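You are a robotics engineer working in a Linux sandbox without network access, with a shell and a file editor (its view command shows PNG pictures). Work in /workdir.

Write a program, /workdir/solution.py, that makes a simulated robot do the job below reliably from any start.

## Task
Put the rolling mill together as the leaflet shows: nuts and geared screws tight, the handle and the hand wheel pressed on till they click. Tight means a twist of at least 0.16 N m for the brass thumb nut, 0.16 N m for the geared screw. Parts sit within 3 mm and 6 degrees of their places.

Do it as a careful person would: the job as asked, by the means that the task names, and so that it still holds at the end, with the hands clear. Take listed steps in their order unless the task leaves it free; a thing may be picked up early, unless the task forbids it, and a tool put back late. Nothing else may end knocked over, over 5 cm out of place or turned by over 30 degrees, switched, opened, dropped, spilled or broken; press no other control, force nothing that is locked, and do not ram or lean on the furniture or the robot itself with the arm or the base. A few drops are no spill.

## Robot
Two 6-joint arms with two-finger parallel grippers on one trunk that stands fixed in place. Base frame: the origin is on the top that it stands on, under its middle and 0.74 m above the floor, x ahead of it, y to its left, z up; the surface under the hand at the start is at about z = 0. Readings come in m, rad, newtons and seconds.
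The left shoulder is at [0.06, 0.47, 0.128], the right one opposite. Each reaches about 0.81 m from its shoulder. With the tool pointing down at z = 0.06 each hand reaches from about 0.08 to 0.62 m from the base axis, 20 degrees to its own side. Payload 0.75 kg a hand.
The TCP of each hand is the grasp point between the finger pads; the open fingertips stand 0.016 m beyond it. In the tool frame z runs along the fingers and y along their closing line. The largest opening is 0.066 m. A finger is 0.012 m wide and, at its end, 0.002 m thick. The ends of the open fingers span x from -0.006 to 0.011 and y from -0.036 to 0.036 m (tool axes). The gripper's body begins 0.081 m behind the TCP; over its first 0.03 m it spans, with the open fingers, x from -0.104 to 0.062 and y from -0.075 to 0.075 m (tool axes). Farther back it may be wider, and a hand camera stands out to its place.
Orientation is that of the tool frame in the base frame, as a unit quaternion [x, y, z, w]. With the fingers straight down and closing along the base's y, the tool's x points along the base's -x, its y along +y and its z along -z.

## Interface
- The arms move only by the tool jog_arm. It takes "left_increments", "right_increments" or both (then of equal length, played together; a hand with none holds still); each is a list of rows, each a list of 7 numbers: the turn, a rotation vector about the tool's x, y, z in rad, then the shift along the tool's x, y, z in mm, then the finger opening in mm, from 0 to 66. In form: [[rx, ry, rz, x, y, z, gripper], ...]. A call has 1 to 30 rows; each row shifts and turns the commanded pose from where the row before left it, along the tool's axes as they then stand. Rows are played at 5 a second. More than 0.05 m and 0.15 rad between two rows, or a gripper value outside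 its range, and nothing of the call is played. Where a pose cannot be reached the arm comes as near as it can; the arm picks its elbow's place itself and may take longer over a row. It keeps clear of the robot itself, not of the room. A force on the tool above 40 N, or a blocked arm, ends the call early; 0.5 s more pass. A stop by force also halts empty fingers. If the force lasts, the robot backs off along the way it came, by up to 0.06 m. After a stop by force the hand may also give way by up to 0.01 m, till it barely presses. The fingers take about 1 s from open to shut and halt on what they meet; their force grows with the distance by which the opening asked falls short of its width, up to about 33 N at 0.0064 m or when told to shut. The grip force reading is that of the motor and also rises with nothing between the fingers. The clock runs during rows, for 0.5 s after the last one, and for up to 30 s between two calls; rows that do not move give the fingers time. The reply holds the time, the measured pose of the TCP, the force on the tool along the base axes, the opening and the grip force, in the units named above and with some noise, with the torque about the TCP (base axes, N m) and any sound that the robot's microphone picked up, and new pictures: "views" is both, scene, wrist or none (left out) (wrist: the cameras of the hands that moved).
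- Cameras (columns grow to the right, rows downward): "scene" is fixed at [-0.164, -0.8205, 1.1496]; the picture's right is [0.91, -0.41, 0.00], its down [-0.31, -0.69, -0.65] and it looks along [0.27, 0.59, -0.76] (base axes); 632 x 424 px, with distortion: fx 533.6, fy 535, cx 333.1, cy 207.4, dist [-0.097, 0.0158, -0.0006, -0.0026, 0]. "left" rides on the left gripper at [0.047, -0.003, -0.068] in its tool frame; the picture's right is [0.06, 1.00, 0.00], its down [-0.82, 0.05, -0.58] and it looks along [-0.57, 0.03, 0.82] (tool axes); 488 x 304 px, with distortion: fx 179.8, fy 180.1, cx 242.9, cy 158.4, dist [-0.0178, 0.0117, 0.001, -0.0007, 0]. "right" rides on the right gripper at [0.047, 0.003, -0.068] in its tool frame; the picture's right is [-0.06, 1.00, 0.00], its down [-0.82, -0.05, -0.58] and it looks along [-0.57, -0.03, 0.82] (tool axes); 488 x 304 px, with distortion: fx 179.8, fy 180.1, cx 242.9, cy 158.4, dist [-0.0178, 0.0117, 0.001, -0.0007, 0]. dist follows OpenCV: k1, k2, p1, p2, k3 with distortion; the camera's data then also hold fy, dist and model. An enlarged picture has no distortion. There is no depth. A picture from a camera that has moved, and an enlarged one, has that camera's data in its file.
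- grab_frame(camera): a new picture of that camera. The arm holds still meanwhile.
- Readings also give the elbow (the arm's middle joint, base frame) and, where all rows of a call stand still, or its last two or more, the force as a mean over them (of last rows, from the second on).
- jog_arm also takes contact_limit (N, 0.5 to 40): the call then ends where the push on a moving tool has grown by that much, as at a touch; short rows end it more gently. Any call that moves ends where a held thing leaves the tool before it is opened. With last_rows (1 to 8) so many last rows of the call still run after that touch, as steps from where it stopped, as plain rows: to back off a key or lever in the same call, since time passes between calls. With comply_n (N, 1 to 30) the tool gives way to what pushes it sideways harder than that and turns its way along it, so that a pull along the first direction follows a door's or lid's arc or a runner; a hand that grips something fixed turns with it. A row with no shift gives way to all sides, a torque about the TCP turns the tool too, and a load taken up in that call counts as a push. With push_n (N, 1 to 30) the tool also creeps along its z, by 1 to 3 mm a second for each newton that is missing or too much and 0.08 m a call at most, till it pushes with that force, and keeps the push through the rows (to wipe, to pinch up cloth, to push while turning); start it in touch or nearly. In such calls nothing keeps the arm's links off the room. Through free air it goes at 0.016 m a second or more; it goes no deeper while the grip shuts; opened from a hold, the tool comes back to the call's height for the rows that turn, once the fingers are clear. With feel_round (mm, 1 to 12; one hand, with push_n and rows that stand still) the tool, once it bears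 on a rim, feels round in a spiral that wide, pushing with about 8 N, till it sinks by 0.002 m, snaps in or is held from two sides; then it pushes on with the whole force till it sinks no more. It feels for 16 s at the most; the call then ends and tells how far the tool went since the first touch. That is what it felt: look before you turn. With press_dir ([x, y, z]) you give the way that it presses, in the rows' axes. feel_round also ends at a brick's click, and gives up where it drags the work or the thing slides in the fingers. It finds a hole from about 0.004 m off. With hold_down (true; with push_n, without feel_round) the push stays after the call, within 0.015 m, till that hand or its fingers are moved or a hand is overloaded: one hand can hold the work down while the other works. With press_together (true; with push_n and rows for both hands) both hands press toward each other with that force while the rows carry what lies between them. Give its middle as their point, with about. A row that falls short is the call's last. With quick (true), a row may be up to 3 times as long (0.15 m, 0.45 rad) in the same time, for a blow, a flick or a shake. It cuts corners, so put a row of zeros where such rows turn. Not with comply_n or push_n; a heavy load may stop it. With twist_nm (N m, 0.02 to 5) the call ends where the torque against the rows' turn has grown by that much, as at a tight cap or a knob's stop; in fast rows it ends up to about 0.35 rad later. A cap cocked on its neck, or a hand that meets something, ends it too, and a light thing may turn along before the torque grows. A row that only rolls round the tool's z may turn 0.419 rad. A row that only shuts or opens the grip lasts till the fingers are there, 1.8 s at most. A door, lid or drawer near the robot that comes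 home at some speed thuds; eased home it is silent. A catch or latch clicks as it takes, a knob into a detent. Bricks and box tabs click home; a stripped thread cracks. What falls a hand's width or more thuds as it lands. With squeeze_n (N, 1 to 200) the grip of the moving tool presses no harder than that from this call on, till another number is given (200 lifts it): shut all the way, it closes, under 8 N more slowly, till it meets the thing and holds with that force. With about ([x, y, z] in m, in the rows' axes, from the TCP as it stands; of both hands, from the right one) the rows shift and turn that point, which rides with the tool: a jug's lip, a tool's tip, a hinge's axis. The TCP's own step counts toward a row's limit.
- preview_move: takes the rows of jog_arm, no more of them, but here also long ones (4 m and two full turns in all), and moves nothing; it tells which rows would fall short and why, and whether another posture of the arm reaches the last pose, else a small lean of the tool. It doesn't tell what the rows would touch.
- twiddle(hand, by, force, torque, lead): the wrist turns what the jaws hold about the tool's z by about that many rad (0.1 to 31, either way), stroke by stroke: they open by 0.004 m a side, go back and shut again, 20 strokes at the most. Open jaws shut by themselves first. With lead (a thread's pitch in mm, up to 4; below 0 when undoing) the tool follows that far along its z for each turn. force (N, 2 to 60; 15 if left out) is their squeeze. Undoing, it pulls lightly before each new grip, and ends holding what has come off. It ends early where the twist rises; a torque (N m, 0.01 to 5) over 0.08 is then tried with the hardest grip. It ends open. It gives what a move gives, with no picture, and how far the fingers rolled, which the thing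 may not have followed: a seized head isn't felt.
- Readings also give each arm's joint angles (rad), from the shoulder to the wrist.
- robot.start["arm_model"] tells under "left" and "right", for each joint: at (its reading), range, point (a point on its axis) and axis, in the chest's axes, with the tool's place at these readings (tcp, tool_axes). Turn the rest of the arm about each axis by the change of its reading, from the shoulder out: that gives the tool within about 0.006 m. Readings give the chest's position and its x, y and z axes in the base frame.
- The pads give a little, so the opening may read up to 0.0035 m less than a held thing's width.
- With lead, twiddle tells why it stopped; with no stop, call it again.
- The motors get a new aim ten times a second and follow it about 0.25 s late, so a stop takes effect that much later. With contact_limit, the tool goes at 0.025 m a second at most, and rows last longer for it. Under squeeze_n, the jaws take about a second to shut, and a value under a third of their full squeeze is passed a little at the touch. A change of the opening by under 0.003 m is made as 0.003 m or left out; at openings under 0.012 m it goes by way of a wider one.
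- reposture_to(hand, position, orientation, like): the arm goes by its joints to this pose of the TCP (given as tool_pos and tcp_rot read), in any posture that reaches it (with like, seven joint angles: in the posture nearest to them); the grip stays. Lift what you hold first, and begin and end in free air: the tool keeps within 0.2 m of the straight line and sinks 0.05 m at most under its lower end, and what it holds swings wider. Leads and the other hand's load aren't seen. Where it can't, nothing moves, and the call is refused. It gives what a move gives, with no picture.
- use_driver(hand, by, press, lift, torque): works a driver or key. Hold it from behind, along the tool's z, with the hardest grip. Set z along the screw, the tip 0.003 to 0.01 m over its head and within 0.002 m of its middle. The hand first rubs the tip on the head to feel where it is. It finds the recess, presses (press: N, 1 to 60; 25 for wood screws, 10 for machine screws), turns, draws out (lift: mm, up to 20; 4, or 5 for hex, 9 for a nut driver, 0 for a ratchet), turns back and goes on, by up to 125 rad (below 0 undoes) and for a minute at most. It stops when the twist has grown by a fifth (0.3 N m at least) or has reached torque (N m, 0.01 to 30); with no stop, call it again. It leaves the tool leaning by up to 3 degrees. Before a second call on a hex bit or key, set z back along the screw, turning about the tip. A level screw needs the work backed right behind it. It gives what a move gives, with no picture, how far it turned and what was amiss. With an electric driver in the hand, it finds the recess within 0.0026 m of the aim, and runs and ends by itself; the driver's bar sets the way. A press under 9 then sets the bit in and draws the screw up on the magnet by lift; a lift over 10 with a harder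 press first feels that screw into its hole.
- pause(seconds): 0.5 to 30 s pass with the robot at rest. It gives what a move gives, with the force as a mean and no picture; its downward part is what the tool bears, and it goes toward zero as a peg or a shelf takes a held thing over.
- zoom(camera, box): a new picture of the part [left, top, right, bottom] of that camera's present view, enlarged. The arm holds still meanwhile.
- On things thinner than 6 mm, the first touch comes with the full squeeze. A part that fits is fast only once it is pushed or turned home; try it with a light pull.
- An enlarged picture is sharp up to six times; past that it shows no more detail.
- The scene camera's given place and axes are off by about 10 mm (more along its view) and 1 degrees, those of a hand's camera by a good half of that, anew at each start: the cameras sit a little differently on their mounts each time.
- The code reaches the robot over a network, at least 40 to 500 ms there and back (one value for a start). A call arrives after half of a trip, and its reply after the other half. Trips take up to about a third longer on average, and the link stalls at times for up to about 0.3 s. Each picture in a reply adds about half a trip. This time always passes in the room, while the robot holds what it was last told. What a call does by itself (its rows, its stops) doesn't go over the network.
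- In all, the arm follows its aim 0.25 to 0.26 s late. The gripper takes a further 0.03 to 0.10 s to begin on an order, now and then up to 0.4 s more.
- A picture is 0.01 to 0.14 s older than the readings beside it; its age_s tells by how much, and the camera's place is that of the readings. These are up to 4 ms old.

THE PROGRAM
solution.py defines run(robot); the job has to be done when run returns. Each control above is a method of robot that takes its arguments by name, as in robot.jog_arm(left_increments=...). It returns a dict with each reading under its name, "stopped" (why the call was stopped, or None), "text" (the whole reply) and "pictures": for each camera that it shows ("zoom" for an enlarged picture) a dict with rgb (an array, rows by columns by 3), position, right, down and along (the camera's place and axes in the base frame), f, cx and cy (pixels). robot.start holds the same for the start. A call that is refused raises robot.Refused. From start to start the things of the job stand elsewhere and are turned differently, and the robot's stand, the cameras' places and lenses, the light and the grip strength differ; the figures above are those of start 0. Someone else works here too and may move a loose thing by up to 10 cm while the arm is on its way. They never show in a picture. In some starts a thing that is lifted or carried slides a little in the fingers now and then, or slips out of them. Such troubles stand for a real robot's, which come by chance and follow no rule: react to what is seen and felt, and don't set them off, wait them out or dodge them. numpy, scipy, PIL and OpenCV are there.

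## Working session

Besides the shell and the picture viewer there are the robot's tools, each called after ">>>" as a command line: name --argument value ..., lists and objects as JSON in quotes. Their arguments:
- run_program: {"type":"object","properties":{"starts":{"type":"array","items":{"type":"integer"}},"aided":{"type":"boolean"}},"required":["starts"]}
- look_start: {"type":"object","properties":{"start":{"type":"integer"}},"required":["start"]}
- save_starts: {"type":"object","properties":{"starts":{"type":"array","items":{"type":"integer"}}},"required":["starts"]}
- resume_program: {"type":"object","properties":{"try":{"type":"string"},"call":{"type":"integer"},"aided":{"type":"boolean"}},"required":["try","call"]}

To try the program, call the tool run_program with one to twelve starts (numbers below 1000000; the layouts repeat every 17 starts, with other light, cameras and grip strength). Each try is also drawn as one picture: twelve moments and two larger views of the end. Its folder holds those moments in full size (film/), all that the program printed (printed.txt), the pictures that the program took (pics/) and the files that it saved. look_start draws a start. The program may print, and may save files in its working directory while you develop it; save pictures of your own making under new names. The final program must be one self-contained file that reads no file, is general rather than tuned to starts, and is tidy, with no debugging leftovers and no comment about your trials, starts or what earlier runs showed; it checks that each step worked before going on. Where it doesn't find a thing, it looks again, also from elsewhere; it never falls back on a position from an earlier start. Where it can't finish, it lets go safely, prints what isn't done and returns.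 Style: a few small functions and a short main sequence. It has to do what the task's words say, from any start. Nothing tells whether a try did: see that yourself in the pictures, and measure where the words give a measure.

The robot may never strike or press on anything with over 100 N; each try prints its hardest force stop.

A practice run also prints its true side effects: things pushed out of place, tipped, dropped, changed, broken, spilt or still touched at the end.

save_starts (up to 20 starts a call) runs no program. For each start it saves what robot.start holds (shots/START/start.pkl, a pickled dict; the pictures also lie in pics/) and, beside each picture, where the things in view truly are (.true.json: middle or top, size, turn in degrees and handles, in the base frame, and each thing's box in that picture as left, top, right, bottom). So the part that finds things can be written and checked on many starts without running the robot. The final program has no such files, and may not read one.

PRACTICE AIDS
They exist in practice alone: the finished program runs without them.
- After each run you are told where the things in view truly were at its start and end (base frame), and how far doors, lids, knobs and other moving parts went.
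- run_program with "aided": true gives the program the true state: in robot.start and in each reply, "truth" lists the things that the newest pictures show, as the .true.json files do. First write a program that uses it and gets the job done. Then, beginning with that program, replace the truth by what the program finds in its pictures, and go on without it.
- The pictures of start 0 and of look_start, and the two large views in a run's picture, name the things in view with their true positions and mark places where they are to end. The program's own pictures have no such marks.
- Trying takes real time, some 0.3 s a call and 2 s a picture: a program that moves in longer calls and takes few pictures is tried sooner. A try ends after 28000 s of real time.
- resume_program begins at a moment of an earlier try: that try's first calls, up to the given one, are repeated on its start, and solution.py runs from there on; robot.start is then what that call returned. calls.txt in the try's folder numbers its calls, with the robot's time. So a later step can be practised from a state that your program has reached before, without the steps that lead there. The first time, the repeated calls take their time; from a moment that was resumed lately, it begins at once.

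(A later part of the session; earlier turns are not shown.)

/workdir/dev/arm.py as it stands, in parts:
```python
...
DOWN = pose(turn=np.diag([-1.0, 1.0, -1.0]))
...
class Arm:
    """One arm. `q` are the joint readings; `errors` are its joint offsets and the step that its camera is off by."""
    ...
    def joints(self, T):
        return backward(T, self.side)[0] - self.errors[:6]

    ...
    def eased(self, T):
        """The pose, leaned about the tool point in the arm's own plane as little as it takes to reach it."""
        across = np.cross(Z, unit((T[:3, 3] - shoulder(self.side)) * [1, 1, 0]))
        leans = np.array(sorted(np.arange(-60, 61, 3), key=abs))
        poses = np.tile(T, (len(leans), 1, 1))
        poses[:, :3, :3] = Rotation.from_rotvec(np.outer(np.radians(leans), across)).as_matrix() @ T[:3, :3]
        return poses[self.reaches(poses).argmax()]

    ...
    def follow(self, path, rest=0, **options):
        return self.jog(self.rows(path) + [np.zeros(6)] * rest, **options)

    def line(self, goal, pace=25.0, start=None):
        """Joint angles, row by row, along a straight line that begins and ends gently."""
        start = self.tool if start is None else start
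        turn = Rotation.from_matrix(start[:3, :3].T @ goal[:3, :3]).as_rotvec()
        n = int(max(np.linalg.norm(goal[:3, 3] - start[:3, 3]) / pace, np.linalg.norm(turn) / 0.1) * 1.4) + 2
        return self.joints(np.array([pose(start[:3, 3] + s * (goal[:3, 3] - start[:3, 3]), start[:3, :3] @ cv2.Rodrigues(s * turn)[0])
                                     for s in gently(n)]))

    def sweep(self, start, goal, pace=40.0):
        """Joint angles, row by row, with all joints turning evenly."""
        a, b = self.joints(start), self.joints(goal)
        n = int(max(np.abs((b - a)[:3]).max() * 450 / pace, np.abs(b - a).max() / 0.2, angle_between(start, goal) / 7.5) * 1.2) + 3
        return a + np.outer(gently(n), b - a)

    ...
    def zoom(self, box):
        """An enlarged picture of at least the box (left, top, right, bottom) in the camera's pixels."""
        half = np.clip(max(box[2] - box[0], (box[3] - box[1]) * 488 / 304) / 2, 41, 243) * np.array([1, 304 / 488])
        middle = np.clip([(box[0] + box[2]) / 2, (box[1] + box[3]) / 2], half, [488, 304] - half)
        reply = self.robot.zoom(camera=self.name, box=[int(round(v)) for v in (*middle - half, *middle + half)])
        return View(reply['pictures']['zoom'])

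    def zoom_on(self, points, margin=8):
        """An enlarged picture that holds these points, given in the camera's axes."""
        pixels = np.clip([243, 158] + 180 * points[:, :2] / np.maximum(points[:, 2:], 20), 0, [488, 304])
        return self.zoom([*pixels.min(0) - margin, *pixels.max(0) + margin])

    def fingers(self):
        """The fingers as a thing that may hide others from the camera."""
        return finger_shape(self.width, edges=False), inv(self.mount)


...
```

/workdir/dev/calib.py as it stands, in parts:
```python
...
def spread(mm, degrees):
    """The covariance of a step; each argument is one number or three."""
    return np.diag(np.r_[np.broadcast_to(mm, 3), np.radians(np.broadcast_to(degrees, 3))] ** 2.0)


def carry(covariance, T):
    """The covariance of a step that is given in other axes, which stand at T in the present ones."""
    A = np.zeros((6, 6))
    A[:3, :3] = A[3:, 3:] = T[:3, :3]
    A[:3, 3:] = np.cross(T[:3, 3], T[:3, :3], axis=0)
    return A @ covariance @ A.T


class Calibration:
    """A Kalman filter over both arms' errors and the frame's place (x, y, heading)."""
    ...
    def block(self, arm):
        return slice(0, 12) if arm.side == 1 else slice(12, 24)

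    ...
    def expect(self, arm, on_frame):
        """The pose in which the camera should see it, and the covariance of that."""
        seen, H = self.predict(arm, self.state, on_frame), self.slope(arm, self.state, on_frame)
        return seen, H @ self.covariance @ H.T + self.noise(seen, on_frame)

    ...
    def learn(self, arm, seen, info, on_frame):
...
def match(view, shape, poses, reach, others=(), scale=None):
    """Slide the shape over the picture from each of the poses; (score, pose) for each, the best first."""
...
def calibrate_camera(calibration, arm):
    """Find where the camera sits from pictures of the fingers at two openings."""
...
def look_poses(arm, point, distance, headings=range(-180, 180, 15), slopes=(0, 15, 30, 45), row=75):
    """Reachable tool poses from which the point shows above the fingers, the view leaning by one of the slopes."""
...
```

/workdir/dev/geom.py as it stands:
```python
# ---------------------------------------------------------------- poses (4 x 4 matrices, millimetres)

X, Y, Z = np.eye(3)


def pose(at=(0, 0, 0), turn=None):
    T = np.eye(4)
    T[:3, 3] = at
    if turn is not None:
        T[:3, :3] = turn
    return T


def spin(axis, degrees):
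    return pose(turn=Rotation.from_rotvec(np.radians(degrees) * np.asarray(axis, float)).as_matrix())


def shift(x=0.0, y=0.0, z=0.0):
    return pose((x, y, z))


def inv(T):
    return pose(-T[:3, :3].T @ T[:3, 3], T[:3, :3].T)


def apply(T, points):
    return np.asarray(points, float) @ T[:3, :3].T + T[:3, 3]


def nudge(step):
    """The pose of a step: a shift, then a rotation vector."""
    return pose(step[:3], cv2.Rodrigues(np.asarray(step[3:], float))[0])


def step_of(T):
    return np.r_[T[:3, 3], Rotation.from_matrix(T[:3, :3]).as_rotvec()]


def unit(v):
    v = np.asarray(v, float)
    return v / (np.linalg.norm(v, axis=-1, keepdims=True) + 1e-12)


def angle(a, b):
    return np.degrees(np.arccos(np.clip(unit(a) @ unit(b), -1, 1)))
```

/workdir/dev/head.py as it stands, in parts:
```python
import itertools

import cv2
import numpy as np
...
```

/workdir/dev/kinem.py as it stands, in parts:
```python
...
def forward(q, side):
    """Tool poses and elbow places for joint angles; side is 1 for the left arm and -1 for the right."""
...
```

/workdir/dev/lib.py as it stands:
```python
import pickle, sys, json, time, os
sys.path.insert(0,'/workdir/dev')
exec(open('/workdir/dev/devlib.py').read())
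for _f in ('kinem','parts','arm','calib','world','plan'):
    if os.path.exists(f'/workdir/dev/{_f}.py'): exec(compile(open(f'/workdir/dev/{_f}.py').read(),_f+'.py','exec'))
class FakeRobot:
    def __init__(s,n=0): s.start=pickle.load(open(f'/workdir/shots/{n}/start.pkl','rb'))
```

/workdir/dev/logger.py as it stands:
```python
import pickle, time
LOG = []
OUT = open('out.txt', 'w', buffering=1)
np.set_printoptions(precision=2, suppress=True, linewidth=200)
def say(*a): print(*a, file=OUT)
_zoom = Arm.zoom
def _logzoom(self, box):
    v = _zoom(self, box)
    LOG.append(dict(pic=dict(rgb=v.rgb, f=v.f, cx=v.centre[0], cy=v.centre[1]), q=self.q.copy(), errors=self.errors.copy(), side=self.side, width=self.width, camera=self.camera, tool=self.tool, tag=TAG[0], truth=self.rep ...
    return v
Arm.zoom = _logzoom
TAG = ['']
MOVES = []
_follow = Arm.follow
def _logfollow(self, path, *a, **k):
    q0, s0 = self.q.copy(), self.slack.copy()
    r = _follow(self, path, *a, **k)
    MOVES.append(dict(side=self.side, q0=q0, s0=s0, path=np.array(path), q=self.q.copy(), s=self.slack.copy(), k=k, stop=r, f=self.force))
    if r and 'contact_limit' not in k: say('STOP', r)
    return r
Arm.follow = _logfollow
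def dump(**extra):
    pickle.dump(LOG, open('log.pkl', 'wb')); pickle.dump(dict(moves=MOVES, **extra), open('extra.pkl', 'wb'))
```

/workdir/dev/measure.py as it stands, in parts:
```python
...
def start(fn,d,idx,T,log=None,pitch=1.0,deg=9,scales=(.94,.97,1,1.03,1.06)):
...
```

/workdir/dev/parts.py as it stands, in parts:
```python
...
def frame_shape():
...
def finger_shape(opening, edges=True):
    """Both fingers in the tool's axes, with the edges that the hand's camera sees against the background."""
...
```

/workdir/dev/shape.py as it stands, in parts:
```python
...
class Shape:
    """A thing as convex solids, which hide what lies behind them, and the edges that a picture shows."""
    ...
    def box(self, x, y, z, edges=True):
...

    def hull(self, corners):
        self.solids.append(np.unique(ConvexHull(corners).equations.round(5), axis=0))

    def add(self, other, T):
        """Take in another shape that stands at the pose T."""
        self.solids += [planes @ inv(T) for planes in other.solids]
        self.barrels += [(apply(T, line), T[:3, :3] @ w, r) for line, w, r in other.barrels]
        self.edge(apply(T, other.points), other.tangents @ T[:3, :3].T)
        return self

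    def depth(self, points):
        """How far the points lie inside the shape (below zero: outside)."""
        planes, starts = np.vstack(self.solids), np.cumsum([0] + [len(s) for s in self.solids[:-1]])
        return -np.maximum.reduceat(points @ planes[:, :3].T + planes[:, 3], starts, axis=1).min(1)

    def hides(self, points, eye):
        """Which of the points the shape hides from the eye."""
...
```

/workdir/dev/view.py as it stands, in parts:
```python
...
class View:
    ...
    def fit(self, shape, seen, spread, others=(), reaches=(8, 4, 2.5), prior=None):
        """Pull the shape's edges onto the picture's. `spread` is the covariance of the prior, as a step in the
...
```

View /workdir/start0/pics/000_scene.png

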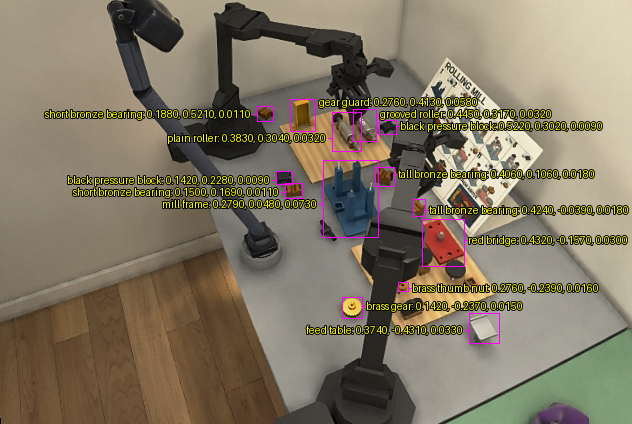

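View /workdir/pics/leaf.png

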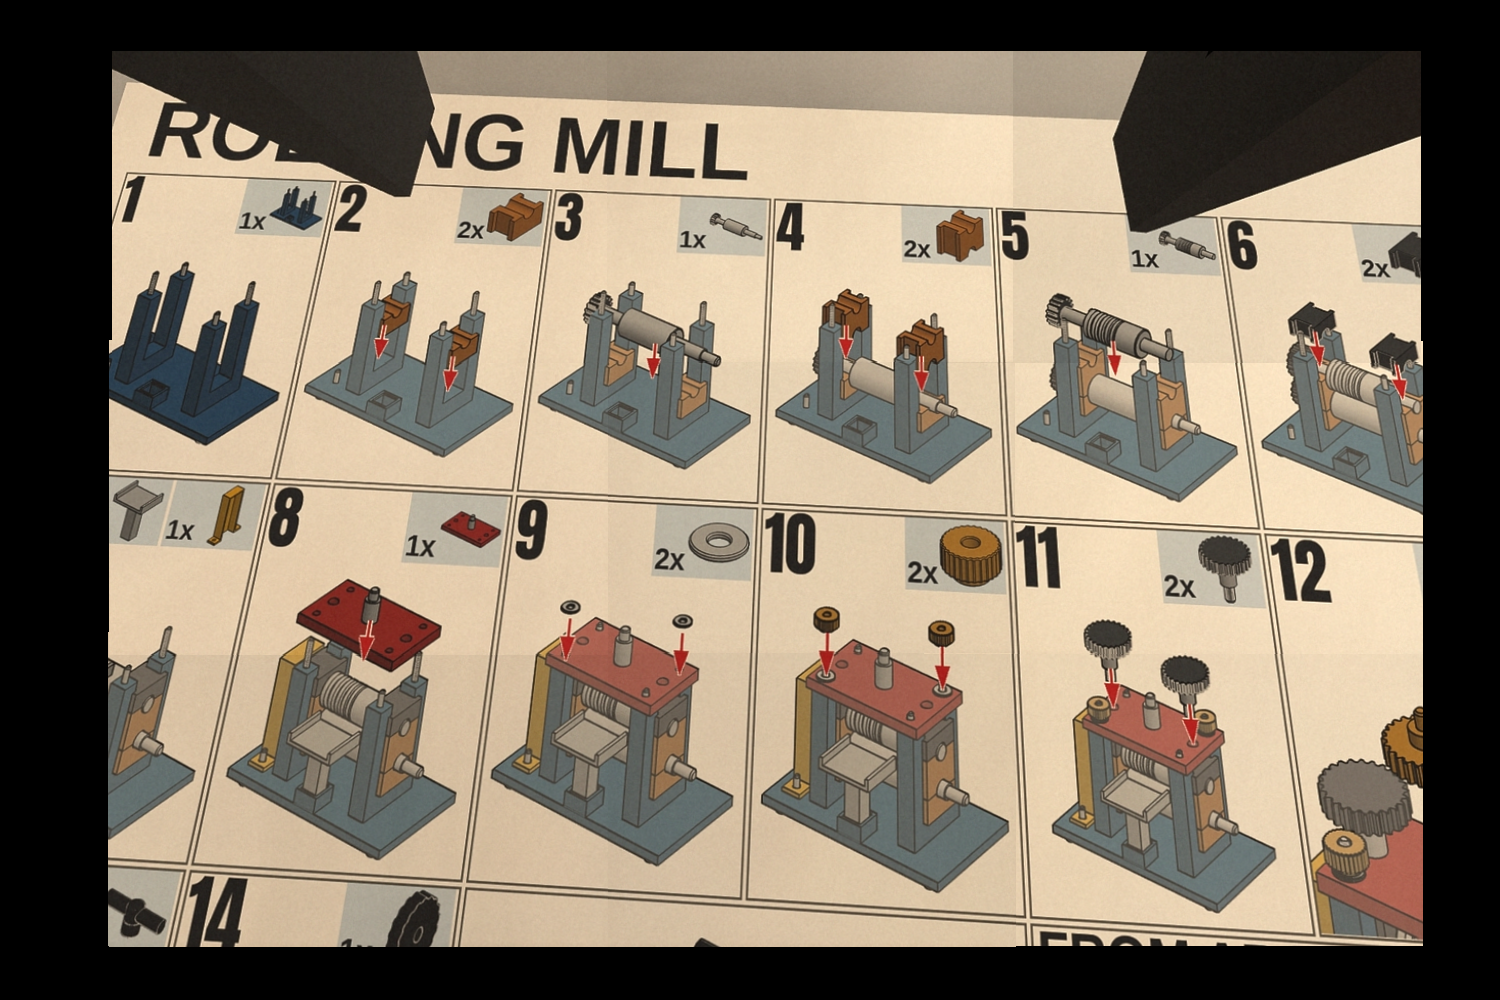

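```bash
cd /workdir/dev; python3 - <<'E'
s=open('shape.py').read()
s=s.replace('''    def hull(self, corners):
        self.solids.append(np.unique(ConvexHull(corners).equations.round(5), axis=0))
''','''    def hull(self, corners):
        self.solids.append(np.unique(ConvexHull(corners).equations.round(5), axis=0))

    @functools.cached_property
    def skin(self):
        """Points all over the shape's edges and round sides."""
        sides = [line[::2] + a * radius * u for line, w, radius in self.barrels for a in (-1, 1) for u in np.linalg.svd(w[None])[2][1:]]
        points = np.vstack([self.points, *sides])
        return points[np.unique(np.round(points / 3), axis=0, return_index=True)[1]]

    @functools.cached_property
    def ball(self):
        """The middle and the radius of a ball round the shape."""
        middle = (self.skin.min(0) + self.skin.max(0)) / 2
        return middle, np.linalg.norm(self.skin - middle, axis=1).max()
''')
s=s.replace('''        planes, starts = np.vstack(self.solids), np.cumsum([0] + [len(s) for s in self.solids[:-1]])
        return -np.maximum.reduceat(points @ planes[:, :3].T + planes[:, 3], starts, axis=1).min(1)
''','''        return -np.min([(planes[:, :3] @ points.T + planes[:, 3:]).max(0) for planes in self.solids], axis=0)

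    def gap(self, other, T, most=30.0):
        """About how far another shape, standing at T, is from this one; below zero where they overlap."""
        for a, b, where in ((self, other, T), (other, self, inv(T))):
            if np.linalg.norm(apply(where, b.ball[0]) - a.ball[0]) < a.ball[1] + b.ball[1] + most:
                points = apply(where, b.skin)
                points = points[((points > a.skin.min(0) - most - 2) & (points < a.skin.max(0) + most + 2)).all(1)]
                if len(points):
                    most = min(most, -a.depth(points).max())
        return most
''')
open('shape.py','w').write(s)
open('head.py','w').write(open('head.py').read().replace('import itertools','import functools\nimport itertools'))
s=open('parts.py').read()
s+='''@functools.lru_cache(None)
def hand_shape(opening):
    """The whole hand in the tool's axes, for keeping it clear of things."""
    s = Shape(3.0)
    s.solids = finger_shape(opening, edges=False).solids
    for a in (-1, 1):
        s.box((-25, 25), (a * (opening / 2 + 6), a * (opening / 2 + 25)), (-81, -50))
        for x, y in itertools.product(((-1, -0.356), (9, 0.2)), ((0, 0.1), (1.7, 0.451))):
            s.path(*[(x[0] + x[1] * h, a * (opening / 2 + y[0] + y[1] * min(h, 50)), 16 - h) for h in (-1.5, 50, 66)])
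    s.pitch = 7.0
    s.box((-25, 25), (-75, 75), (-111, -81))
    s.box((-104, -25), (-22, 22), (-140, -92))
    s.box((35, 62), (-13, 13), (-111, -55))
    s.box((-32, 32), (-38, 38), (-230, -111))
    return s


'''
open('parts.py','w').write(s)
E
cat > e7.py <<'E'
FRAME=frame_shape()
def clear(arm,T,F):
    H=hand_shape(66)
    g=apply(T,H.skin)[:,2].min()-110
    if F is not None: g=min(g,H.gap(FRAME,inv(T)@F,60)-20)
    P=apply(T,H.skin); m=P[:,0]>500
    if m.any(): g=min(g,P[m,2].min()-290)
    return g
def travel(arm,goal,F=None):
    for level in (0,260,320,380):
        up=lambda T: arm.eased(shift(z=max(0,level-T[2,3]))@T) if level>T[2,3] else None
        way=[T for T in (arm.tool,up(arm.tool),up(goal),goal) if T is not None]
        path=np.vstack([arm.sweep(a,b) for a,b in zip(way[:-1],way[1:])])
        c=[clear(arm,T,F) for T in forward(path+arm.errors[:6],arm.side)[0]]
        if min(c)>min(0,c[0]-2,c[-1]-2): break
    arm.follow(path,rest=1)
    e=step_of(inv(goal)@arm.tool)
    say('   went',level,len(path),(e[:3]).round(1),np.degrees(e[3:]).round(1))
def blue(view):
    c=cv2.GaussianBlur(view.rgb.astype(np.float32),(0,0),1.5)+8
    c=np.log(c); b=c[...,2]-c[...,0]
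    m=(b>np.median(b)+0.45).astype(np.uint8)
    n,lab,st,cen=cv2.connectedComponentsWithStats(cv2.morphologyEx(m,cv2.MORPH_CLOSE,np.ones((5,5))))
    return cen[1+st[1:,4].argmax()]
def frame_look(cal,arm):
    seen,cov=cal.expect(arm,True)
    view=arm.zoom_on(apply(seen,FRAME.skin),12)
    sd=np.sqrt(np.diag(carry(cov,seen)))
    axis=unit(apply(seen,FRAME.ball[0]))
    roll=min(12,3*np.degrees(np.sqrt(cov[5,5])))
    poses=[spin(axis,r)@seen for r in np.linspace(-roll,roll,1+2*int(roll/1.5))]
    found=match(view,FRAME,poses,view.f*0.16,[arm.fingers()])
    fits=[view.fit(FRAME,s,cov,[arm.fingers()],reaches=(12,8,4,2.5),prior=seen) for _,s in found[:3]]
    got,info,share=max(fits,key=lambda f:f[2])
    e=step_of(inv(got)@seen)
    say(arm.name,'frame share',round(share,2),'score',round(found[0][0],2),'innov',e[:3].round(1),np.degrees(e[3:]).round(2))
    LOG[-1]['seen']=got
    if share>0.4: cal.learn(arm,got,info,True)
def run(robot):
  try:
    arms=L,R=Arm(robot,'left'),Arm(robot,'right')
    cal=Calibration(arms)
    park={a.side:look_poses(a,(220,380*a.side,0),400,headings=(0,),slopes=(0,-10,10))[0] for a in arms}
    for a in arms:
        travel(a,park[a.side]); TAG[0]='fing'; calibrate_camera(cal,a); say(a.name,'mount',a.errors[6:9].round(1),np.degrees(a.errors[9:]).round(2))
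    F=None
    for a in arms:
        for y in ((400,150) if a is L else (-370,-120)):
            for x in ((140,320,500) if abs(y)>300 else (500,140,320)):
                travel(a,look_poses(a,(x,y,0),420,headings=(0,),slopes=(0,-10,10,-20,20,-30,30))[0],F)
                TAG[0]='survey'; view=a.zoom([116,0,372,160])
        travel(a,look_poses(a,(300,20,50),380,headings=(0,),slopes=(0,-10,10,-20,20,-30,30))[0],F)
        if F is None:
            TAG[0]='find'; view=a.zoom([116,0,372,160])
            C=a.camera; ray=C[:3,:3]@np.r_[(blue(view)-view.centre)/view.f,1]; p=C[:3,3]+ray*(30-C[2,3])/ray[2]
            found=match(view,FRAME,[inv(C)@shift(p[0],p[1])@spin(Z,yaw) for yaw in range(0,360,4)],30,[a.fingers()],scale=2)
            fits=[view.fit(FRAME,s,spread(10,3),[a.fingers()]) for _,s in found[:8]]
            say('find',p.round(),[(round(s,2),round(f[2],2),int(np.degrees(np.arctan2((C@f[0])[1,0],(C@f[0])[0,0])))) for (s,_),f in zip(found,fits)])
            got,info,share=max(fits,key=lambda f:f[2]); T=C@got
            cal.state[24:]=T[0,3],T[1,3],np.arctan2(T[1,0],T[0,0])
            cal.learn(a,got,info,True)
        TAG[0]='cal'; frame_look(cal,a); F=cal.frame
        done=[a.q]
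        for k in range(4):
            P=look_poses(a,apply(F,(0,0,60)),270,slopes=(10,25,40),row=85)
            P=[T for T in P if clear(a,T,F)>0 and abs(a.joints(T)[5])<2.2]
            Q=a.joints(np.array(P))
            far=np.min([np.linalg.norm((Q-q)*[2,1,1,1,1.5,.6],axis=1) for q in done],axis=0)
            travel(a,P[far.argmax()],F); done.append(a.q); frame_look(cal,a); F=cal.frame
        say(a.name,'offsets',np.degrees(a.errors[:6]).round(2),'sd',np.degrees(np.sqrt(np.diag(cal.covariance)[cal.block(a)][:6])).round(2),'mount',a.errors[6:9].round(1),np.degrees(a.errors[9:]).round(2))
        travel(a,park[a.side],F)
    say('frame',cal.state[24:26],np.degrees(cal.state[26]))
    for a,pts in ((L,[(380,310,20)]),(R,[(270,-250,20),(400,-250,20)])):
        for p in pts:
            for sl in ((0,-10,10),(35,25)):
                P=look_poses(a,p,260,headings=(0,) if sl[0]==0 else (-60*a.side,-30*a.side,0,60*a.side),slopes=sl,row=85)
                P=[T for T in P if clear(a,T,F)>0]
                if len(P): travel(a,P[0],F); TAG[0]='board'; a.zoom([136,10,352,145])
        travel(a,park[a.side],F)
  finally:
    dump(state=cal.state,cov=cal.covariance)
E
cat head.py geom.py kinem.py shape.py view.py parts.py arm.py calib.py logger.py e7.py > ../solution.py; cd ..; python3 -c "
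import os; os.chdir('/tmp'); exec(open('/workdir/solution.py').read()); import time; t=time.time(); print(len(hand_shape(66).skin),len(FRAME.skin)); 
for i in range(100): g=hand_shape(66).gap(FRAME,inv(pose((0,0,170))@DOWN))
print(g,time.time()-t)"
```

```text
Traceback (most recent call last):
  File "<string>", line 2, in <module>
    import os; os.chdir('/tmp'); exec(open('/workdir/solution.py').read()); import time; t=time.time(); print(len(hand_shape(66).skin),len(FRAME.skin));
                                 ~~~~^^^^^^^^^^^^^^^^^^^^^^^^^^^^^^^^^^^^^
  File "<string>", line 3, in <module>
    for i in range(100): g=hand_shape(66).gap(FRAME,inv(pose((0,0,170))@DOWN))
              ^^
NameError: name 'np' is not defined
```

```bash
cd /workdir/dev; cat head.py; sed -i 's/^import cv2$/import cv2\nimport numpy as np/' head.py; awk '!(/^import numpy/ && seen++)' head.py > h && mv h head.py; cat head.py; cat head.py geom.py kinem.py shape.py view.py parts.py arm.py calib.py logger.py e7.py > ../solution.py; cd /tmp; cat > t.py <<'E'
exec(open('/workdir/solution.py').read())
t=time.time(); print(len(hand_shape(66).skin),len(FRAME.skin))
for i in range(100): g=hand_shape(66).gap(FRAME,inv(pose((0,0,170))@DOWN))
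print(g,time.time()-t)
E
python3 t.py
```

```text
Traceback (most recent call last):
  File "/tmp/t.py", line 1, in <module>
    exec(open('/workdir/solution.py').read())
    ~~~~^^^^^^^^^^^^^^^^^^^^^^^^^^^^^^^^^^^^^
  File "<string>", line 3, in <module>
NameError: name 'np' is not defined
```

```bash
cd /workdir/dev; cat > head.py <<'E'
import functools
import itertools

import cv2
import numpy as np
from scipy.spatial import ConvexHull
from scipy.spatial.transform import Rotation

E
cat head.py geom.py kinem.py shape.py view.py parts.py arm.py calib.py logger.py e7.py > ../solution.py; cd /tmp; python3 t.py; cd /workdir; git init -q . 2>/dev/null; printf 'runs\nshots\npics\nstart0\n*.pkl\n__pycache__\n' > .gitignore; git add -A >/dev/null 2>&1; git -c user.name=a -c user.email=a@b commit -qm init; git log --oneline | head -1
```

```text
854 1468
30.0 0.0726175308227539bash: git: command not found
bash: git: command not found
```

>>> run_program --starts '[0,3,6]'

```text
start 0: the program crashed; ended at 15 s after 10 calls; force stops 0; side effects: none; picture: runs/009_start0/film.png
truly, at the start (base frame, m): mill frame middle [0.279, 0.048, 0.073], turned -95.0 degrees; short bronze bearing middle [0.15, 0.169, 0.011], turned 75.0 degrees; tall bronze bearing middle [0.424, -0.039, 0.018], turned -80.0 degrees; black pressure block middle [0.142, 0.228, 0.009], turned -108.0 degrees; short bronze bearing middle [0.188, 0.521, 0.011], turned 25.0 degrees; tall bronze bearing middle [0.406, 0.106, 0.018], turned 41.0 degrees; black pressure block middle [0.522, 0.302, 0.009], turned 99.0 degrees; plain roller middle [0.383, 0.304, 0.032], turned -180.0 degrees; grooved roller middle [0.445, 0.317, 0.032], turned -180.0 degrees; gear guard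 middle [0.276, 0.413, 0.058], turned -90.0 degrees; feed table middle [0.374, -0.431, 0.033], turned -95.0 degrees; red bridge middle [0.432, -0.157, 0.03], turned -90.0 degrees; mill washer middle [0.281, -0.197, 0.018], turned -90.0 degrees; mill washer middle [0.239, -0.197, 0.018], turned -90.0 degrees; brass gear middle [0.142, -0.237, 0.015], turned 160.0 degrees; brass thumb nut middle [0.276, -0.239, 0.016], turned -83.0 degrees
truly, at the end (base frame, m): mill frame middle [0.279, 0.048, 0.073], turned -95.0 degrees; short bronze bearing middle [0.15, 0.169, 0.011], turned 75.0 degrees; tall bronze bearing middle [0.424, -0.039, 0.018], turned -80.0 degrees; black pressure block middle [0.142, 0.228, 0.009], turned -108.0 degrees; short bronze bearing middle [0.188, 0.521, 0.011], turned 25.0 degrees; tall bronze bearing middle [0.406, 0.106, 0.018], turned 41.0 degrees; black pressure block middle [0.522, 0.302, 0.009], turned 99.0 degrees; plain roller middle [0.383, 0.304, 0.032], turned -180.0 degrees; grooved roller middle [0.445, 0.317, 0.032], turned -180.0 degrees; gear guard middle [0.276, 0.413, 0.058], turned -90.0 degrees; feed table middle [0.374, -0.431, 0.033], turned -95.0 degrees; red bridge middle [0.432, -0.157, 0.03], turned -90.0 degrees; mill washer middle [0.281, -0.197, 0.018], turned -90.0 degrees; mill washer middle [0.239, -0.197, 0.018], turned -90.0 degrees; brass gear middle [0.142, -0.237, 0.015], turned 160.0 degrees; brass thumb nut middle [0.276, -0.239, 0.016], turned -83.0 degrees
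Traceback (most recent call last):
  File "solution.py", line 768, in run
    travel(a,look_poses(a,(x,y,0),420,headings=(0,),slopes=(0,-10,10,-20,20,-30,30))[0],F)
             ~~~~~~~~~~~~~~~~~~~~~~~~~~~~~~~~~~~~~~~~~~~~~~~~~~~~~~~~~~~~~~~~~~~~~~~^^^
IndexError: index 0 is out of bounds for axis 0 with size 0

start 3: the program crashed; ended at 14 s after 10 calls; force stops 0; side effects: none; picture: runs/009_start3/film.png
truly, at the start (base frame, m): mill frame middle [0.304, 0.04, 0.073], turned -90.0 degrees; short bronze bearing middle [0.143, 0.056, 0.011], turned -2.0 degrees; tall bronze bearing middle [0.603, 0.382, 0.018], turned -173.0 degrees; black pressure block middle [0.199, 0.338, 0.015], turned -84.0 degrees; short bronze bearing middle [0.168, -0.026, 0.011], turned -30.0 degrees; tall bronze bearing middle [0.39, 0.464, 0.015], turned -85.0 degrees; black pressure block middle [0.47, 0.032, 0.009], turned 51.0 degrees; plain roller middle [0.377, 0.284, 0.032], turned 180.0 degrees; grooved roller middle [0.439, 0.297, 0.032], turned 180.0 degrees; gear guard middle [0.271, 0.395, 0.058], turned -90.0 degrees; feed table middle [0.421, -0.289, 0.042], turned 83.0 degrees; red bridge middle [0.429, -0.175, 0.03], turned -90.0 degrees; mill washer middle [0.278, -0.215, 0.018], turned -90.0 degrees; mill washer middle [0.236, -0.215, 0.018], turned -90.0 degrees; brass gear middle [0.243, -0.141, 0.024], turned -46.0 degrees; brass thumb nut middle [0.133, -0.36, 0.007], turned -71.0 degrees
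truly, at the end (base frame, m): mill frame middle [0.304, 0.04, 0.073], turned -90.0 degrees; short bronze bearing middle [0.143, 0.056, 0.011], turned -2.0 degrees; tall bronze bearing middle [0.603, 0.382, 0.018], turned -173.0 degrees; black pressure block middle [0.199, 0.338, 0.015], turned -84.0 degrees; short bronze bearing middle [0.168, -0.026, 0.011], turned -30.0 degrees; tall bronze bearing middle [0.39, 0.464, 0.015], turned -85.0 degrees; black pressure block middle [0.47, 0.032, 0.009], turned 51.0 degrees; plain roller middle [0.377, 0.284, 0.032], turned 180.0 degrees; grooved roller middle [0.439, 0.297, 0.032], turned 180.0 degrees; gear guard middle [0.271, 0.395, 0.058], turned -90.0 degrees; feed table middle [0.421, -0.289, 0.042], turned 83.0 degrees; red bridge middle [0.429, -0.175, 0.03], turned -90.0 degrees; mill washer middle [0.278, -0.215, 0.018], turned -90.0 degrees; mill washer middle [0.236, -0.215, 0.018], turned -90.0 degrees; brass gear middle [0.243, -0.141, 0.024], turned -46.0 degrees; brass thumb nut middle [0.133, -0.36, 0.007], turned -71.0 degrees
Traceback (most recent call last):
  File "solution.py", line 768, in run
    travel(a,look_poses(a,(x,y,0),420,headings=(0,),slopes=(0,-10,10,-20,20,-30,30))[0],F)
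             ~~~~~~~~~~~~~~~~~~~~~~~~~~~~~~~~~~~~~~~~~~~~~~~~~~~~~~~~~~~~~~~~~~~~~~~^^^
IndexError: index 0 is out of bounds for axis 0 with size 0

start 6: the program crashed; ended at 11 s after 10 calls; force stops 0; side effects: none; picture: runs/009_start6/film.png
truly, at the start (base frame, m): mill frame middle [0.295, 0.038, 0.073], turned -64.0 degrees; short bronze bearing middle [0.325, 0.526, 0.011], turned 91.0 degrees; tall bronze bearing middle [0.399, 0.462, 0.023], turned -39.0 degrees; black pressure block middle [0.035, 0.139, 0.009], turned 157.0 degrees; short bronze bearing middle [0.192, 0.488, 0.011], turned -158.0 degrees; tall bronze bearing middle [0.296, 0.272, 0.027], turned 120.0 degrees; black pressure block middle [0.537, 0.33, 0.009], turned 87.0 degrees; plain roller middle [0.383, 0.303, 0.032], turned -180.0 degrees; grooved roller middle [0.445, 0.316, 0.032], turned -180.0 degrees; gear guard middle [0.276, 0.413, 0.058], turned -90.0 degrees; feed table middle [0.335, -0.421, 0.033], turned -170.0 degrees; red bridge middle [0.429, -0.175, 0.03], turned -90.0 degrees; mill washer middle [0.278, -0.215, 0.018], turned -90.0 degrees; mill washer middle [0.236, -0.215, 0.018], turned -90.0 degrees; brass gear middle [0.14, -0.334, 0.015], turned 125.0 degrees; brass thumb nut middle [0.444, 0.104, 0.007], turned 68.0 degrees
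truly, at the end (base frame, m): mill frame middle [0.295, 0.038, 0.073], turned -64.0 degrees; short bronze bearing middle [0.325, 0.526, 0.011], turned 91.0 degrees; tall bronze bearing middle [0.399, 0.462, 0.023], turned -39.0 degrees; black pressure block middle [0.035, 0.139, 0.009], turned 157.0 degrees; short bronze bearing middle [0.192, 0.488, 0.011], turned -158.0 degrees; tall bronze bearing middle [0.296, 0.272, 0.027], turned 120.0 degrees; black pressure block middle [0.537, 0.33, 0.009], turned 87.0 degrees; plain roller middle [0.383, 0.303, 0.032], turned -180.0 degrees; grooved roller middle [0.445, 0.316, 0.032], turned -180.0 degrees; gear guard middle [0.276, 0.413, 0.058], turned -90.0 degrees; feed table middle [0.335, -0.421, 0.033], turned -170.0 degrees; red bridge middle [0.429, -0.175, 0.03], turned -90.0 degrees; mill washer middle [0.278, -0.215, 0.018], turned -90.0 degrees; mill washer middle [0.236, -0.215, 0.018], turned -90.0 degrees; brass gear middle [0.14, -0.334, 0.015], turned 125.0 degrees; brass thumb nut middle [0.444, 0.104, 0.007], turned 68.0 degrees
Traceback (most recent call last):
  File "solution.py", line 768, in run
    travel(a,look_poses(a,(x,y,0),420,headings=(0,),slopes=(0,-10,10,-20,20,-30,30))[0],F)
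             ~~~~~~~~~~~~~~~~~~~~~~~~~~~~~~~~~~~~~~~~~~~~~~~~~~~~~~~~~~~~~~~~~~~~~~~^^^
IndexError: index 0 is out of bounds for axis 0 with size 0
```

```bash
cd /workdir/dev; cat ../runs/009_start*/out.txt; cat > t1.py <<'E'
from lib import *
rb=FakeRobot(); A={1:Arm(rb,'left'),-1:Arm(rb,'right')}
for side,ys in ((1,(150,400)),(-1,(-120,-370))):
  a=A[side]
  for y in ys:
    for x in (140,320,500):
      for d in (360,400,420):
        ok=[s for s in (0,-10,10,-20,20,-30,30) if len(look_poses(a,(x,y,0),d,headings=(0,),slopes=(s,)))]
        print(side,x,y,d,ok,end=' | ')
      print()
E
python3 t1.py
```

```text
   went 0 9 [-1.1 -1.2  0.9] [-0.  -0.1  0.3]
left mount [ 1.9 -7.2 -4.3] [-0.34  0.17  0.34]
   went 0 11 [-1.  -1.8  0.2] [ 0.3  0.3 -0.4]
right mount [ 5.9 -4.1  2.6] [ 0.07 -0.17 -0.35]
   went 0 15 [ 1.2 -0.3  1. ] [-0.1  0.2  0.2]
left mount [-2.7 -6.2  3.6] [0.13 0.14 0.54]
   went 0 9 [1.1 0.6 1.1] [ 0.1  0.3 -0.2]
right mount [ 1.6 -1.7  0.5] [-0.18 -0.01 -0.3 ]
   went 0 9 [ 0.6 -0.8 -0.7] [-0.1  0.3  0.4]
left mount [-0.1  0.9  4.3] [-0.19  0.03  0.21]
   went 0 9 [ 0.5 -0.   2.2] [ 0.2  0.4 -0. ]
right mount [-7.4  5.2 -8.3] [-0.32 -0.09  0.16]
1 140 150 360 [0, -10, 10, -20, 20, 30] | 1 140 150 400 [0, -10, 10, 20, 30] | 1 140 150 420 [0, 10, 20, 30] | 
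1 320 150 360 [0, 10, 20, 30] | 1 320 150 400 [10, 20, 30] | 1 320 150 420 [10, 20, 30] | 
1 500 150 360 [20, 30] | 1 500 150 400 [30] | 1 500 150 420 [30] | 
1 140 400 360 [0, -10, -20, -30] | 1 140 400 400 [0, -10] | 1 140 400 420 [] | 
1 320 400 360 [0, -10, 10, 20] | 1 320 400 400 [0, 10, 20] | 1 320 400 420 [0, 10, 20] | 
1 500 400 360 [10, 20, 30] | 1 500 400 400 [10, 20, 30] | 1 500 400 420 [10, 20, 30] | 
-1 140 -120 360 [0, -10, 10, -20, 20, 30] | -1 140 -120 400 [0, -10, 10, 20, 30] | -1 140 -120 420 [0, 10, 20, 30] | 
-1 320 -120 360 [10, 20, 30] | -1 320 -120 400 [10, 20, 30] | -1 320 -120 420 [20, 30] | 
-1 500 -120 360 [30] | -1 500 -120 400 [30] | -1 500 -120 420 [30] | 
-1 140 -370 360 [0, -10, -20, -30] | -1 140 -370 400 [0, -10, 10] | -1 140 -370 420 [0, 10] | 
-1 320 -370 360 [0, -10, 10, 20] | -1 320 -370 400 [0, 10, 20] | -1 320 -370 420 [0, 10, 20] | 
-1 500 -370 360 [10, 20, 30] | -1 500 -370 400 [10, 20, 30] | -1 500 -370 420 [20, 30] | 
```

```bash
cd /workdir/dev; sed -i 's/(x,y,0),420,headings=(0,),slopes=(0,-10,10,-20,20,-30,30)/(x,y,0),365,headings=(0,),slopes=(0,5,10,-10,15,20,25,30,35,40)/; s/a.zoom(\[116,0,372,160\])/a.zoom([108,0,380,169])/; s/(300,20,50),380,headings=(0,),slopes=(0,-10,10,-20,20,-30,30)/(300,20,50),340,headings=(0,),slopes=(10,20,30,40)/; s/(220,380\*a.side,0),400/(260,400*a.side,0),365/' e7.py
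cat > mock.py <<'E'
"""Kinematic stand-in for the robot, to catch plain programming errors."""
import pickle, numpy as np
class Mock:
    Refused=RuntimeError
    def __init__(s,G,n=0):
        s.G=G; s.start=pickle.load(open(f'/workdir/shots/{n}/start.pkl','rb')); s.r=dict(s.start); s.calls=0
    def jog_arm(s,**k):
        G=s.G; s.calls+=1; r=dict(s.r); r['stopped']=None
        for name,side in (('left',1),('right',-1)):
            rows=k.get(name+'_increments')
            if not rows: continue
            assert len(rows)<=30
            T=G['pose'](1000*np.array(r[name+'_tool_pos']),G['Rotation'].from_quat(r[name+'_tcp_rot']).as_matrix())
            for w in rows:
                assert np.linalg.norm(w[3:6])<=50 and np.linalg.norm(w[:3])<=.15 and 0<=w[6]<=66,w
                T=T@G['nudge'](np.r_[w[3:6],w[:3]])
            q=G['backward'](T,side)[0]
            r[name+'_tool_pos']=T[:3,3]/1000; r[name+'_tcp_rot']=G['Rotation'].from_matrix(T[:3,:3]).as_quat()
            r[name+'_joint angles']=np.insert(q,2,0); r[name+'_grip_width']=w[6]/1000
        s.r=r; return r
    def zoom(s,camera,box):
        k=488/(box[2]-box[0]); rgb=np.random.randint(100,110,(308,488,3)).astype(np.uint8); rgb[140:160,230:260]=(20,40,120)
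        return dict(pictures=dict(zoom=dict(rgb=rgb,f=180*k,cx=(243-box[0])*k,cy=(158-box[1])*k)))
E
cat head.py geom.py kinem.py shape.py view.py parts.py arm.py calib.py logger.py e7.py > ../solution.py; cd /tmp; cat > t.py <<'E'
import sys; sys.path.insert(0,'/workdir/dev'); from mock import Mock
exec(compile(open('/workdir/solution.py').read(),'/workdir/solution.py','exec'))
run(Mock(globals(),3))
E
time python3 t.py; tail -22 out.txt
```

```text
   went 320 17 [-0.   0.4  1.5] [0.4 1.  0.1]
   went 0 11 [ 1.4  0.2 -1.1] [ 0.4 -0.  -0.2]
   went 0 11 [-2.8 -0.9 -1.8] [-0.2 -0.8  0.1]
   went 0 11 [-1.5 -0.3 -4. ] [ 1.   0.4 -0.6]
find [328.  19.  30.] [(np.float32(0.12), 0.04, 85), (np.float32(0.12), 0.05, 0), (np.float32(0.12), 0.04, 87), (np.float32(0.11), 0.07, -82), (np.float32(0.11), 0.04, -95), (np.float32(0.11), 0.07, 98), (np.float32(0.11), 0.02, -170), (np.float32(0.11), 0.03, -97)]
left frame share 0.0 score 0.1 innov [-0.4 -2.8 -1.3] [-0.16  0.06 -0.03]
   went 0 24 [-0.2  1.8  0.2] [-0.3  0.8  0.3]
left frame share 0.03 score 0.08 innov [50.6  2.  20.5] [-0.05 -5.25  1.34]
   went 0 17 [ 1.2 -1.  -1.5] [ 0.2  0.5 -0.3]
left frame share 0.01 score 0.08 innov [ 42.8 -17.6   8.1] [-1.59 -1.51 -0.23]
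   went 0 10 [-0.   1.2  0.7] [0.3 0.3 0.2]
left frame share 0.03 score 0.08 innov [35.4 26.8 29.2] [ 2.45 -6.83  3.29]
   went 0 12 [ 0.  -0.5 -0.2] [-0.   0.1 -0.5]
left frame share 0.02 score 0.07 innov [38.7  5.8  4.7] [-0.66 -1.91 -0.05]
left offsets [ 0.07 -0.    0.07 -3.78  0.87 -1.78] sd [1.49 0.63 0.72 0.97 1.37 2.94] mount [-0.   0.8 -2. ] [-0.15  0.07  0.11]
   went 0 14 [ 1.5 -0.5  0.6] [-0.5  0.1  0.3]
   went 0 7 [-0.8  0.2  1.2] [0.  0.3 0.3]
   went 0 10 [-4.7  0.2 -3.5] [ 0.1 -1.3 -0.1]
   went 0 9 [ 1.  -0.8  0.1] [ 0.1 -0.2  0. ]
   went 0 11 [-0.   2.3 -3.5] [-1.   0.4  0.5]
   went 0 8 [ 3.5 -4.9 -2.4] [ 0.4  1.2 -0. ]
   went 0 9 [-3.3  1.1 -0.7] [ 0.1 -0.7 -0.1]Traceback (most recent call last):
  File "/tmp/t.py", line 3, in <module>
    run(Mock(globals(),3))
    ~~~^^^^^^^^^^^^^^^^^^^
  File "/workdir/solution.py", line 770, in run
    travel(a,look_poses(a,(300,20,50),340,headings=(0,),slopes=(10,20,30,40))[0],F)
             ~~~~~~~~~~~~~~~~~~~~~~~~~~~~~~~~~~~~~~~~~~~~~~~~~~~~~~~~~~~~~~~~^^^
IndexError: index 0 is out of bounds for axis 0 with size 0

real	0m2.954s
user	0m4.550s
sys	0m0.088s
```

```bash
cd /workdir/dev; sed -i 's/(300,20,50),340,headings=(0,),slopes=(10,20,30,40)/(300,20,50),340,headings=(0,-30*a.side,-60*a.side),slopes=(10,20,30,40)/' e7.py
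cat head.py geom.py kinem.py shape.py view.py parts.py arm.py calib.py logger.py e7.py > ../solution.py; cd /tmp; time python3 t.py; tail -3 out.txt
```

```text
   went 0 15 [-1.2 -1.5 -1.7] [ 0.4 -0.1  0.5]
   went 0 13 [0.1 1.1 0.9] [-0.  -0.4 -0.4]
   went 0 13 [-1.9 -0.2 -1. ] [0.6 0.6 0.5]
real	0m4.750s
user	0m7.714s
sys	0m0.124s
```

>>> run_program --starts '[3,5,6]'

```text
start 3: the program ran to its end; ended at 138 s after 71 calls; force stops 0; side effects: none; picture: runs/010_start3/film.png
truly, at the start (base frame, m): mill frame middle [0.304, 0.04, 0.073], turned -90.0 degrees; short bronze bearing middle [0.143, 0.056, 0.011], turned -2.0 degrees; tall bronze bearing middle [0.603, 0.382, 0.018], turned -173.0 degrees; black pressure block middle [0.199, 0.338, 0.015], turned -84.0 degrees; short bronze bearing middle [0.168, -0.026, 0.011], turned -30.0 degrees; tall bronze bearing middle [0.39, 0.464, 0.015], turned -85.0 degrees; black pressure block middle [0.47, 0.032, 0.009], turned 51.0 degrees; plain roller middle [0.377, 0.284, 0.032], turned 180.0 degrees; grooved roller middle [0.439, 0.297, 0.032], turned 180.0 degrees; gear guard middle [0.271, 0.395, 0.058], turned -90.0 degrees; feed table middle [0.421, -0.289, 0.042], turned 83.0 degrees; red bridge middle [0.429, -0.175, 0.03], turned -90.0 degrees; mill washer middle [0.278, -0.215, 0.018], turned -90.0 degrees; mill washer middle [0.236, -0.215, 0.018], turned -90.0 degrees; brass gear middle [0.243, -0.141, 0.024], turned -46.0 degrees; brass thumb nut middle [0.133, -0.36, 0.007], turned -71.0 degrees
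truly, at the end (base frame, m): mill frame middle [0.304, 0.04, 0.073], turned -90.0 degrees; short bronze bearing middle [0.143, 0.056, 0.011], turned -2.0 degrees; tall bronze bearing middle [0.603, 0.382, 0.018], turned -173.0 degrees; black pressure block middle [0.199, 0.338, 0.015], turned -84.0 degrees; short bronze bearing middle [0.168, -0.026, 0.011], turned -30.0 degrees; tall bronze bearing middle [0.39, 0.464, 0.015], turned -85.0 degrees; black pressure block middle [0.47, 0.032, 0.009], turned 51.0 degrees; plain roller middle [0.377, 0.284, 0.032], turned 180.0 degrees; grooved roller middle [0.439, 0.297, 0.032], turned 180.0 degrees; gear guard middle [0.271, 0.395, 0.058], turned -90.0 degrees; feed table middle [0.421, -0.289, 0.042], turned 83.0 degrees; red bridge middle [0.429, -0.175, 0.03], turned -90.0 degrees; mill washer middle [0.278, -0.215, 0.018], turned -90.0 degrees; mill washer middle [0.236, -0.215, 0.018], turned -90.0 degrees; brass gear middle [0.243, -0.141, 0.024], turned -46.0 degrees; brass thumb nut middle [0.133, -0.36, 0.007], turned -71.0 degrees

start 5: the program ran to its end; ended at 117 s after 69 calls; force stops 0; side effects: none; picture: runs/010_start5/film.png
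truly, at the start (base frame, m): mill frame middle [0.302, 0.031, 0.073], turned -94.0 degrees; short bronze bearing middle [0.431, 0.111, 0.011], turned 52.0 degrees; tall bronze bearing middle [0.294, 0.348, 0.027], turned 1.0 degrees; black pressure block middle [0.095, 0.248, 0.009], turned 1.0 degrees; short bronze bearing middle [0.215, 0.513, 0.011], turned 12.0 degrees; tall bronze bearing middle [0.347, 0.167, 0.023], turned 9.0 degrees; black pressure block middle [0.172, 0.131, 0.009], turned -99.0 degrees; plain roller middle [0.383, 0.304, 0.032], turned -180.0 degrees; grooved roller middle [0.445, 0.317, 0.032], turned -180.0 degrees; gear guard middle [0.276, 0.413, 0.058], turned -90.0 degrees; feed table middle [0.228, -0.381, 0.023], turned -105.0 degrees; red bridge middle [0.429, -0.175, 0.03], turned -90.0 degrees; mill washer middle [0.278, -0.215, 0.018], turned -90.0 degrees; mill washer middle [0.236, -0.215, 0.018], turned -90.0 degrees; brass gear middle [0.256, -0.41, 0.015], turned -58.0 degrees; brass thumb nut middle [0.149, 0.035, 0.007], turned -129.0 degrees
truly, at the end (base frame, m): mill frame middle [0.302, 0.031, 0.073], turned -94.0 degrees; short bronze bearing middle [0.431, 0.111, 0.011], turned 52.0 degrees; tall bronze bearing middle [0.294, 0.348, 0.027], turned 1.0 degrees; black pressure block middle [0.095, 0.248, 0.009], turned 1.0 degrees; short bronze bearing middle [0.215, 0.513, 0.011], turned 12.0 degrees; tall bronze bearing middle [0.347, 0.167, 0.023], turned 9.0 degrees; black pressure block middle [0.172, 0.131, 0.009], turned -99.0 degrees; plain roller middle [0.383, 0.304, 0.032], turned -180.0 degrees; grooved roller middle [0.445, 0.317, 0.032], turned -180.0 degrees; gear guard middle [0.276, 0.413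, 0.058], turned -90.0 degrees; feed table middle [0.228, -0.381, 0.023], turned -105.0 degrees; red bridge middle [0.429, -0.175, 0.03], turned -90.0 degrees; mill washer middle [0.278, -0.215, 0.018], turned -90.0 degrees; mill washer middle [0.236, -0.215, 0.018], turned -90.0 degrees; brass gear middle [0.256, -0.41, 0.015], turned -58.0 degrees; brass thumb nut middle [0.149, 0.035, 0.007], turned -129.0 degrees

start 6: the program ran to its end; ended at 119 s after 69 calls; force stops 0; side effects: none; picture: runs/010_start6/film.png
truly, at the start (base frame, m): mill frame middle [0.295, 0.038, 0.073], turned -64.0 degrees; short bronze bearing middle [0.325, 0.526, 0.011], turned 91.0 degrees; tall bronze bearing middle [0.399, 0.462, 0.023], turned -39.0 degrees; black pressure block middle [0.035, 0.139, 0.009], turned 157.0 degrees; short bronze bearing middle [0.192, 0.488, 0.011], turned -158.0 degrees; tall bronze bearing middle [0.296, 0.272, 0.027], turned 120.0 degrees; black pressure block middle [0.537, 0.33, 0.009], turned 87.0 degrees; plain roller middle [0.383, 0.303, 0.032], turned -180.0 degrees; grooved roller middle [0.445, 0.316, 0.032], turned -180.0 degrees; gear guard middle [0.276, 0.413, 0.058], turned -90.0 degrees; feed table middle [0.335, -0.421, 0.033], turned -170.0 degrees; red bridge middle [0.429, -0.175, 0.03], turned -90.0 degrees; mill washer middle [0.278, -0.215, 0.018], turned -90.0 degrees; mill washer middle [0.236, -0.215, 0.018], turned -90.0 degrees; brass gear middle [0.14, -0.334, 0.015], turned 125.0 degrees; brass thumb nut middle [0.444, 0.104, 0.007], turned 68.0 degrees
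truly, at the end (base frame, m): mill frame middle [0.295, 0.038, 0.073], turned -64.0 degrees; short bronze bearing middle [0.325, 0.526, 0.011], turned 91.0 degrees; tall bronze bearing middle [0.399, 0.462, 0.023], turned -39.0 degrees; black pressure block middle [0.035, 0.139, 0.009], turned 157.0 degrees; short bronze bearing middle [0.192, 0.488, 0.011], turned -158.0 degrees; tall bronze bearing middle [0.296, 0.272, 0.027], turned 120.0 degrees; black pressure block middle [0.537, 0.33, 0.009], turned 87.0 degrees; plain roller middle [0.383, 0.303, 0.032], turned -180.0 degrees; grooved roller middle [0.445, 0.316, 0.032], turned -180.0 degrees; gear guard middle [0.276, 0.413, 0.058], turned -90.0 degrees; feed table middle [0.335, -0.421, 0.033], turned -170.0 degrees; red bridge middle [0.429, -0.175, 0.03], turned -90.0 degrees; mill washer middle [0.278, -0.215, 0.018], turned -90.0 degrees; mill washer middle [0.236, -0.215, 0.018], turned -90.0 degrees; brass gear middle [0.14, -0.334, 0.015], turned 125.0 degrees; brass thumb nut middle [0.444, 0.104, 0.007], turned 68.0 degrees
```

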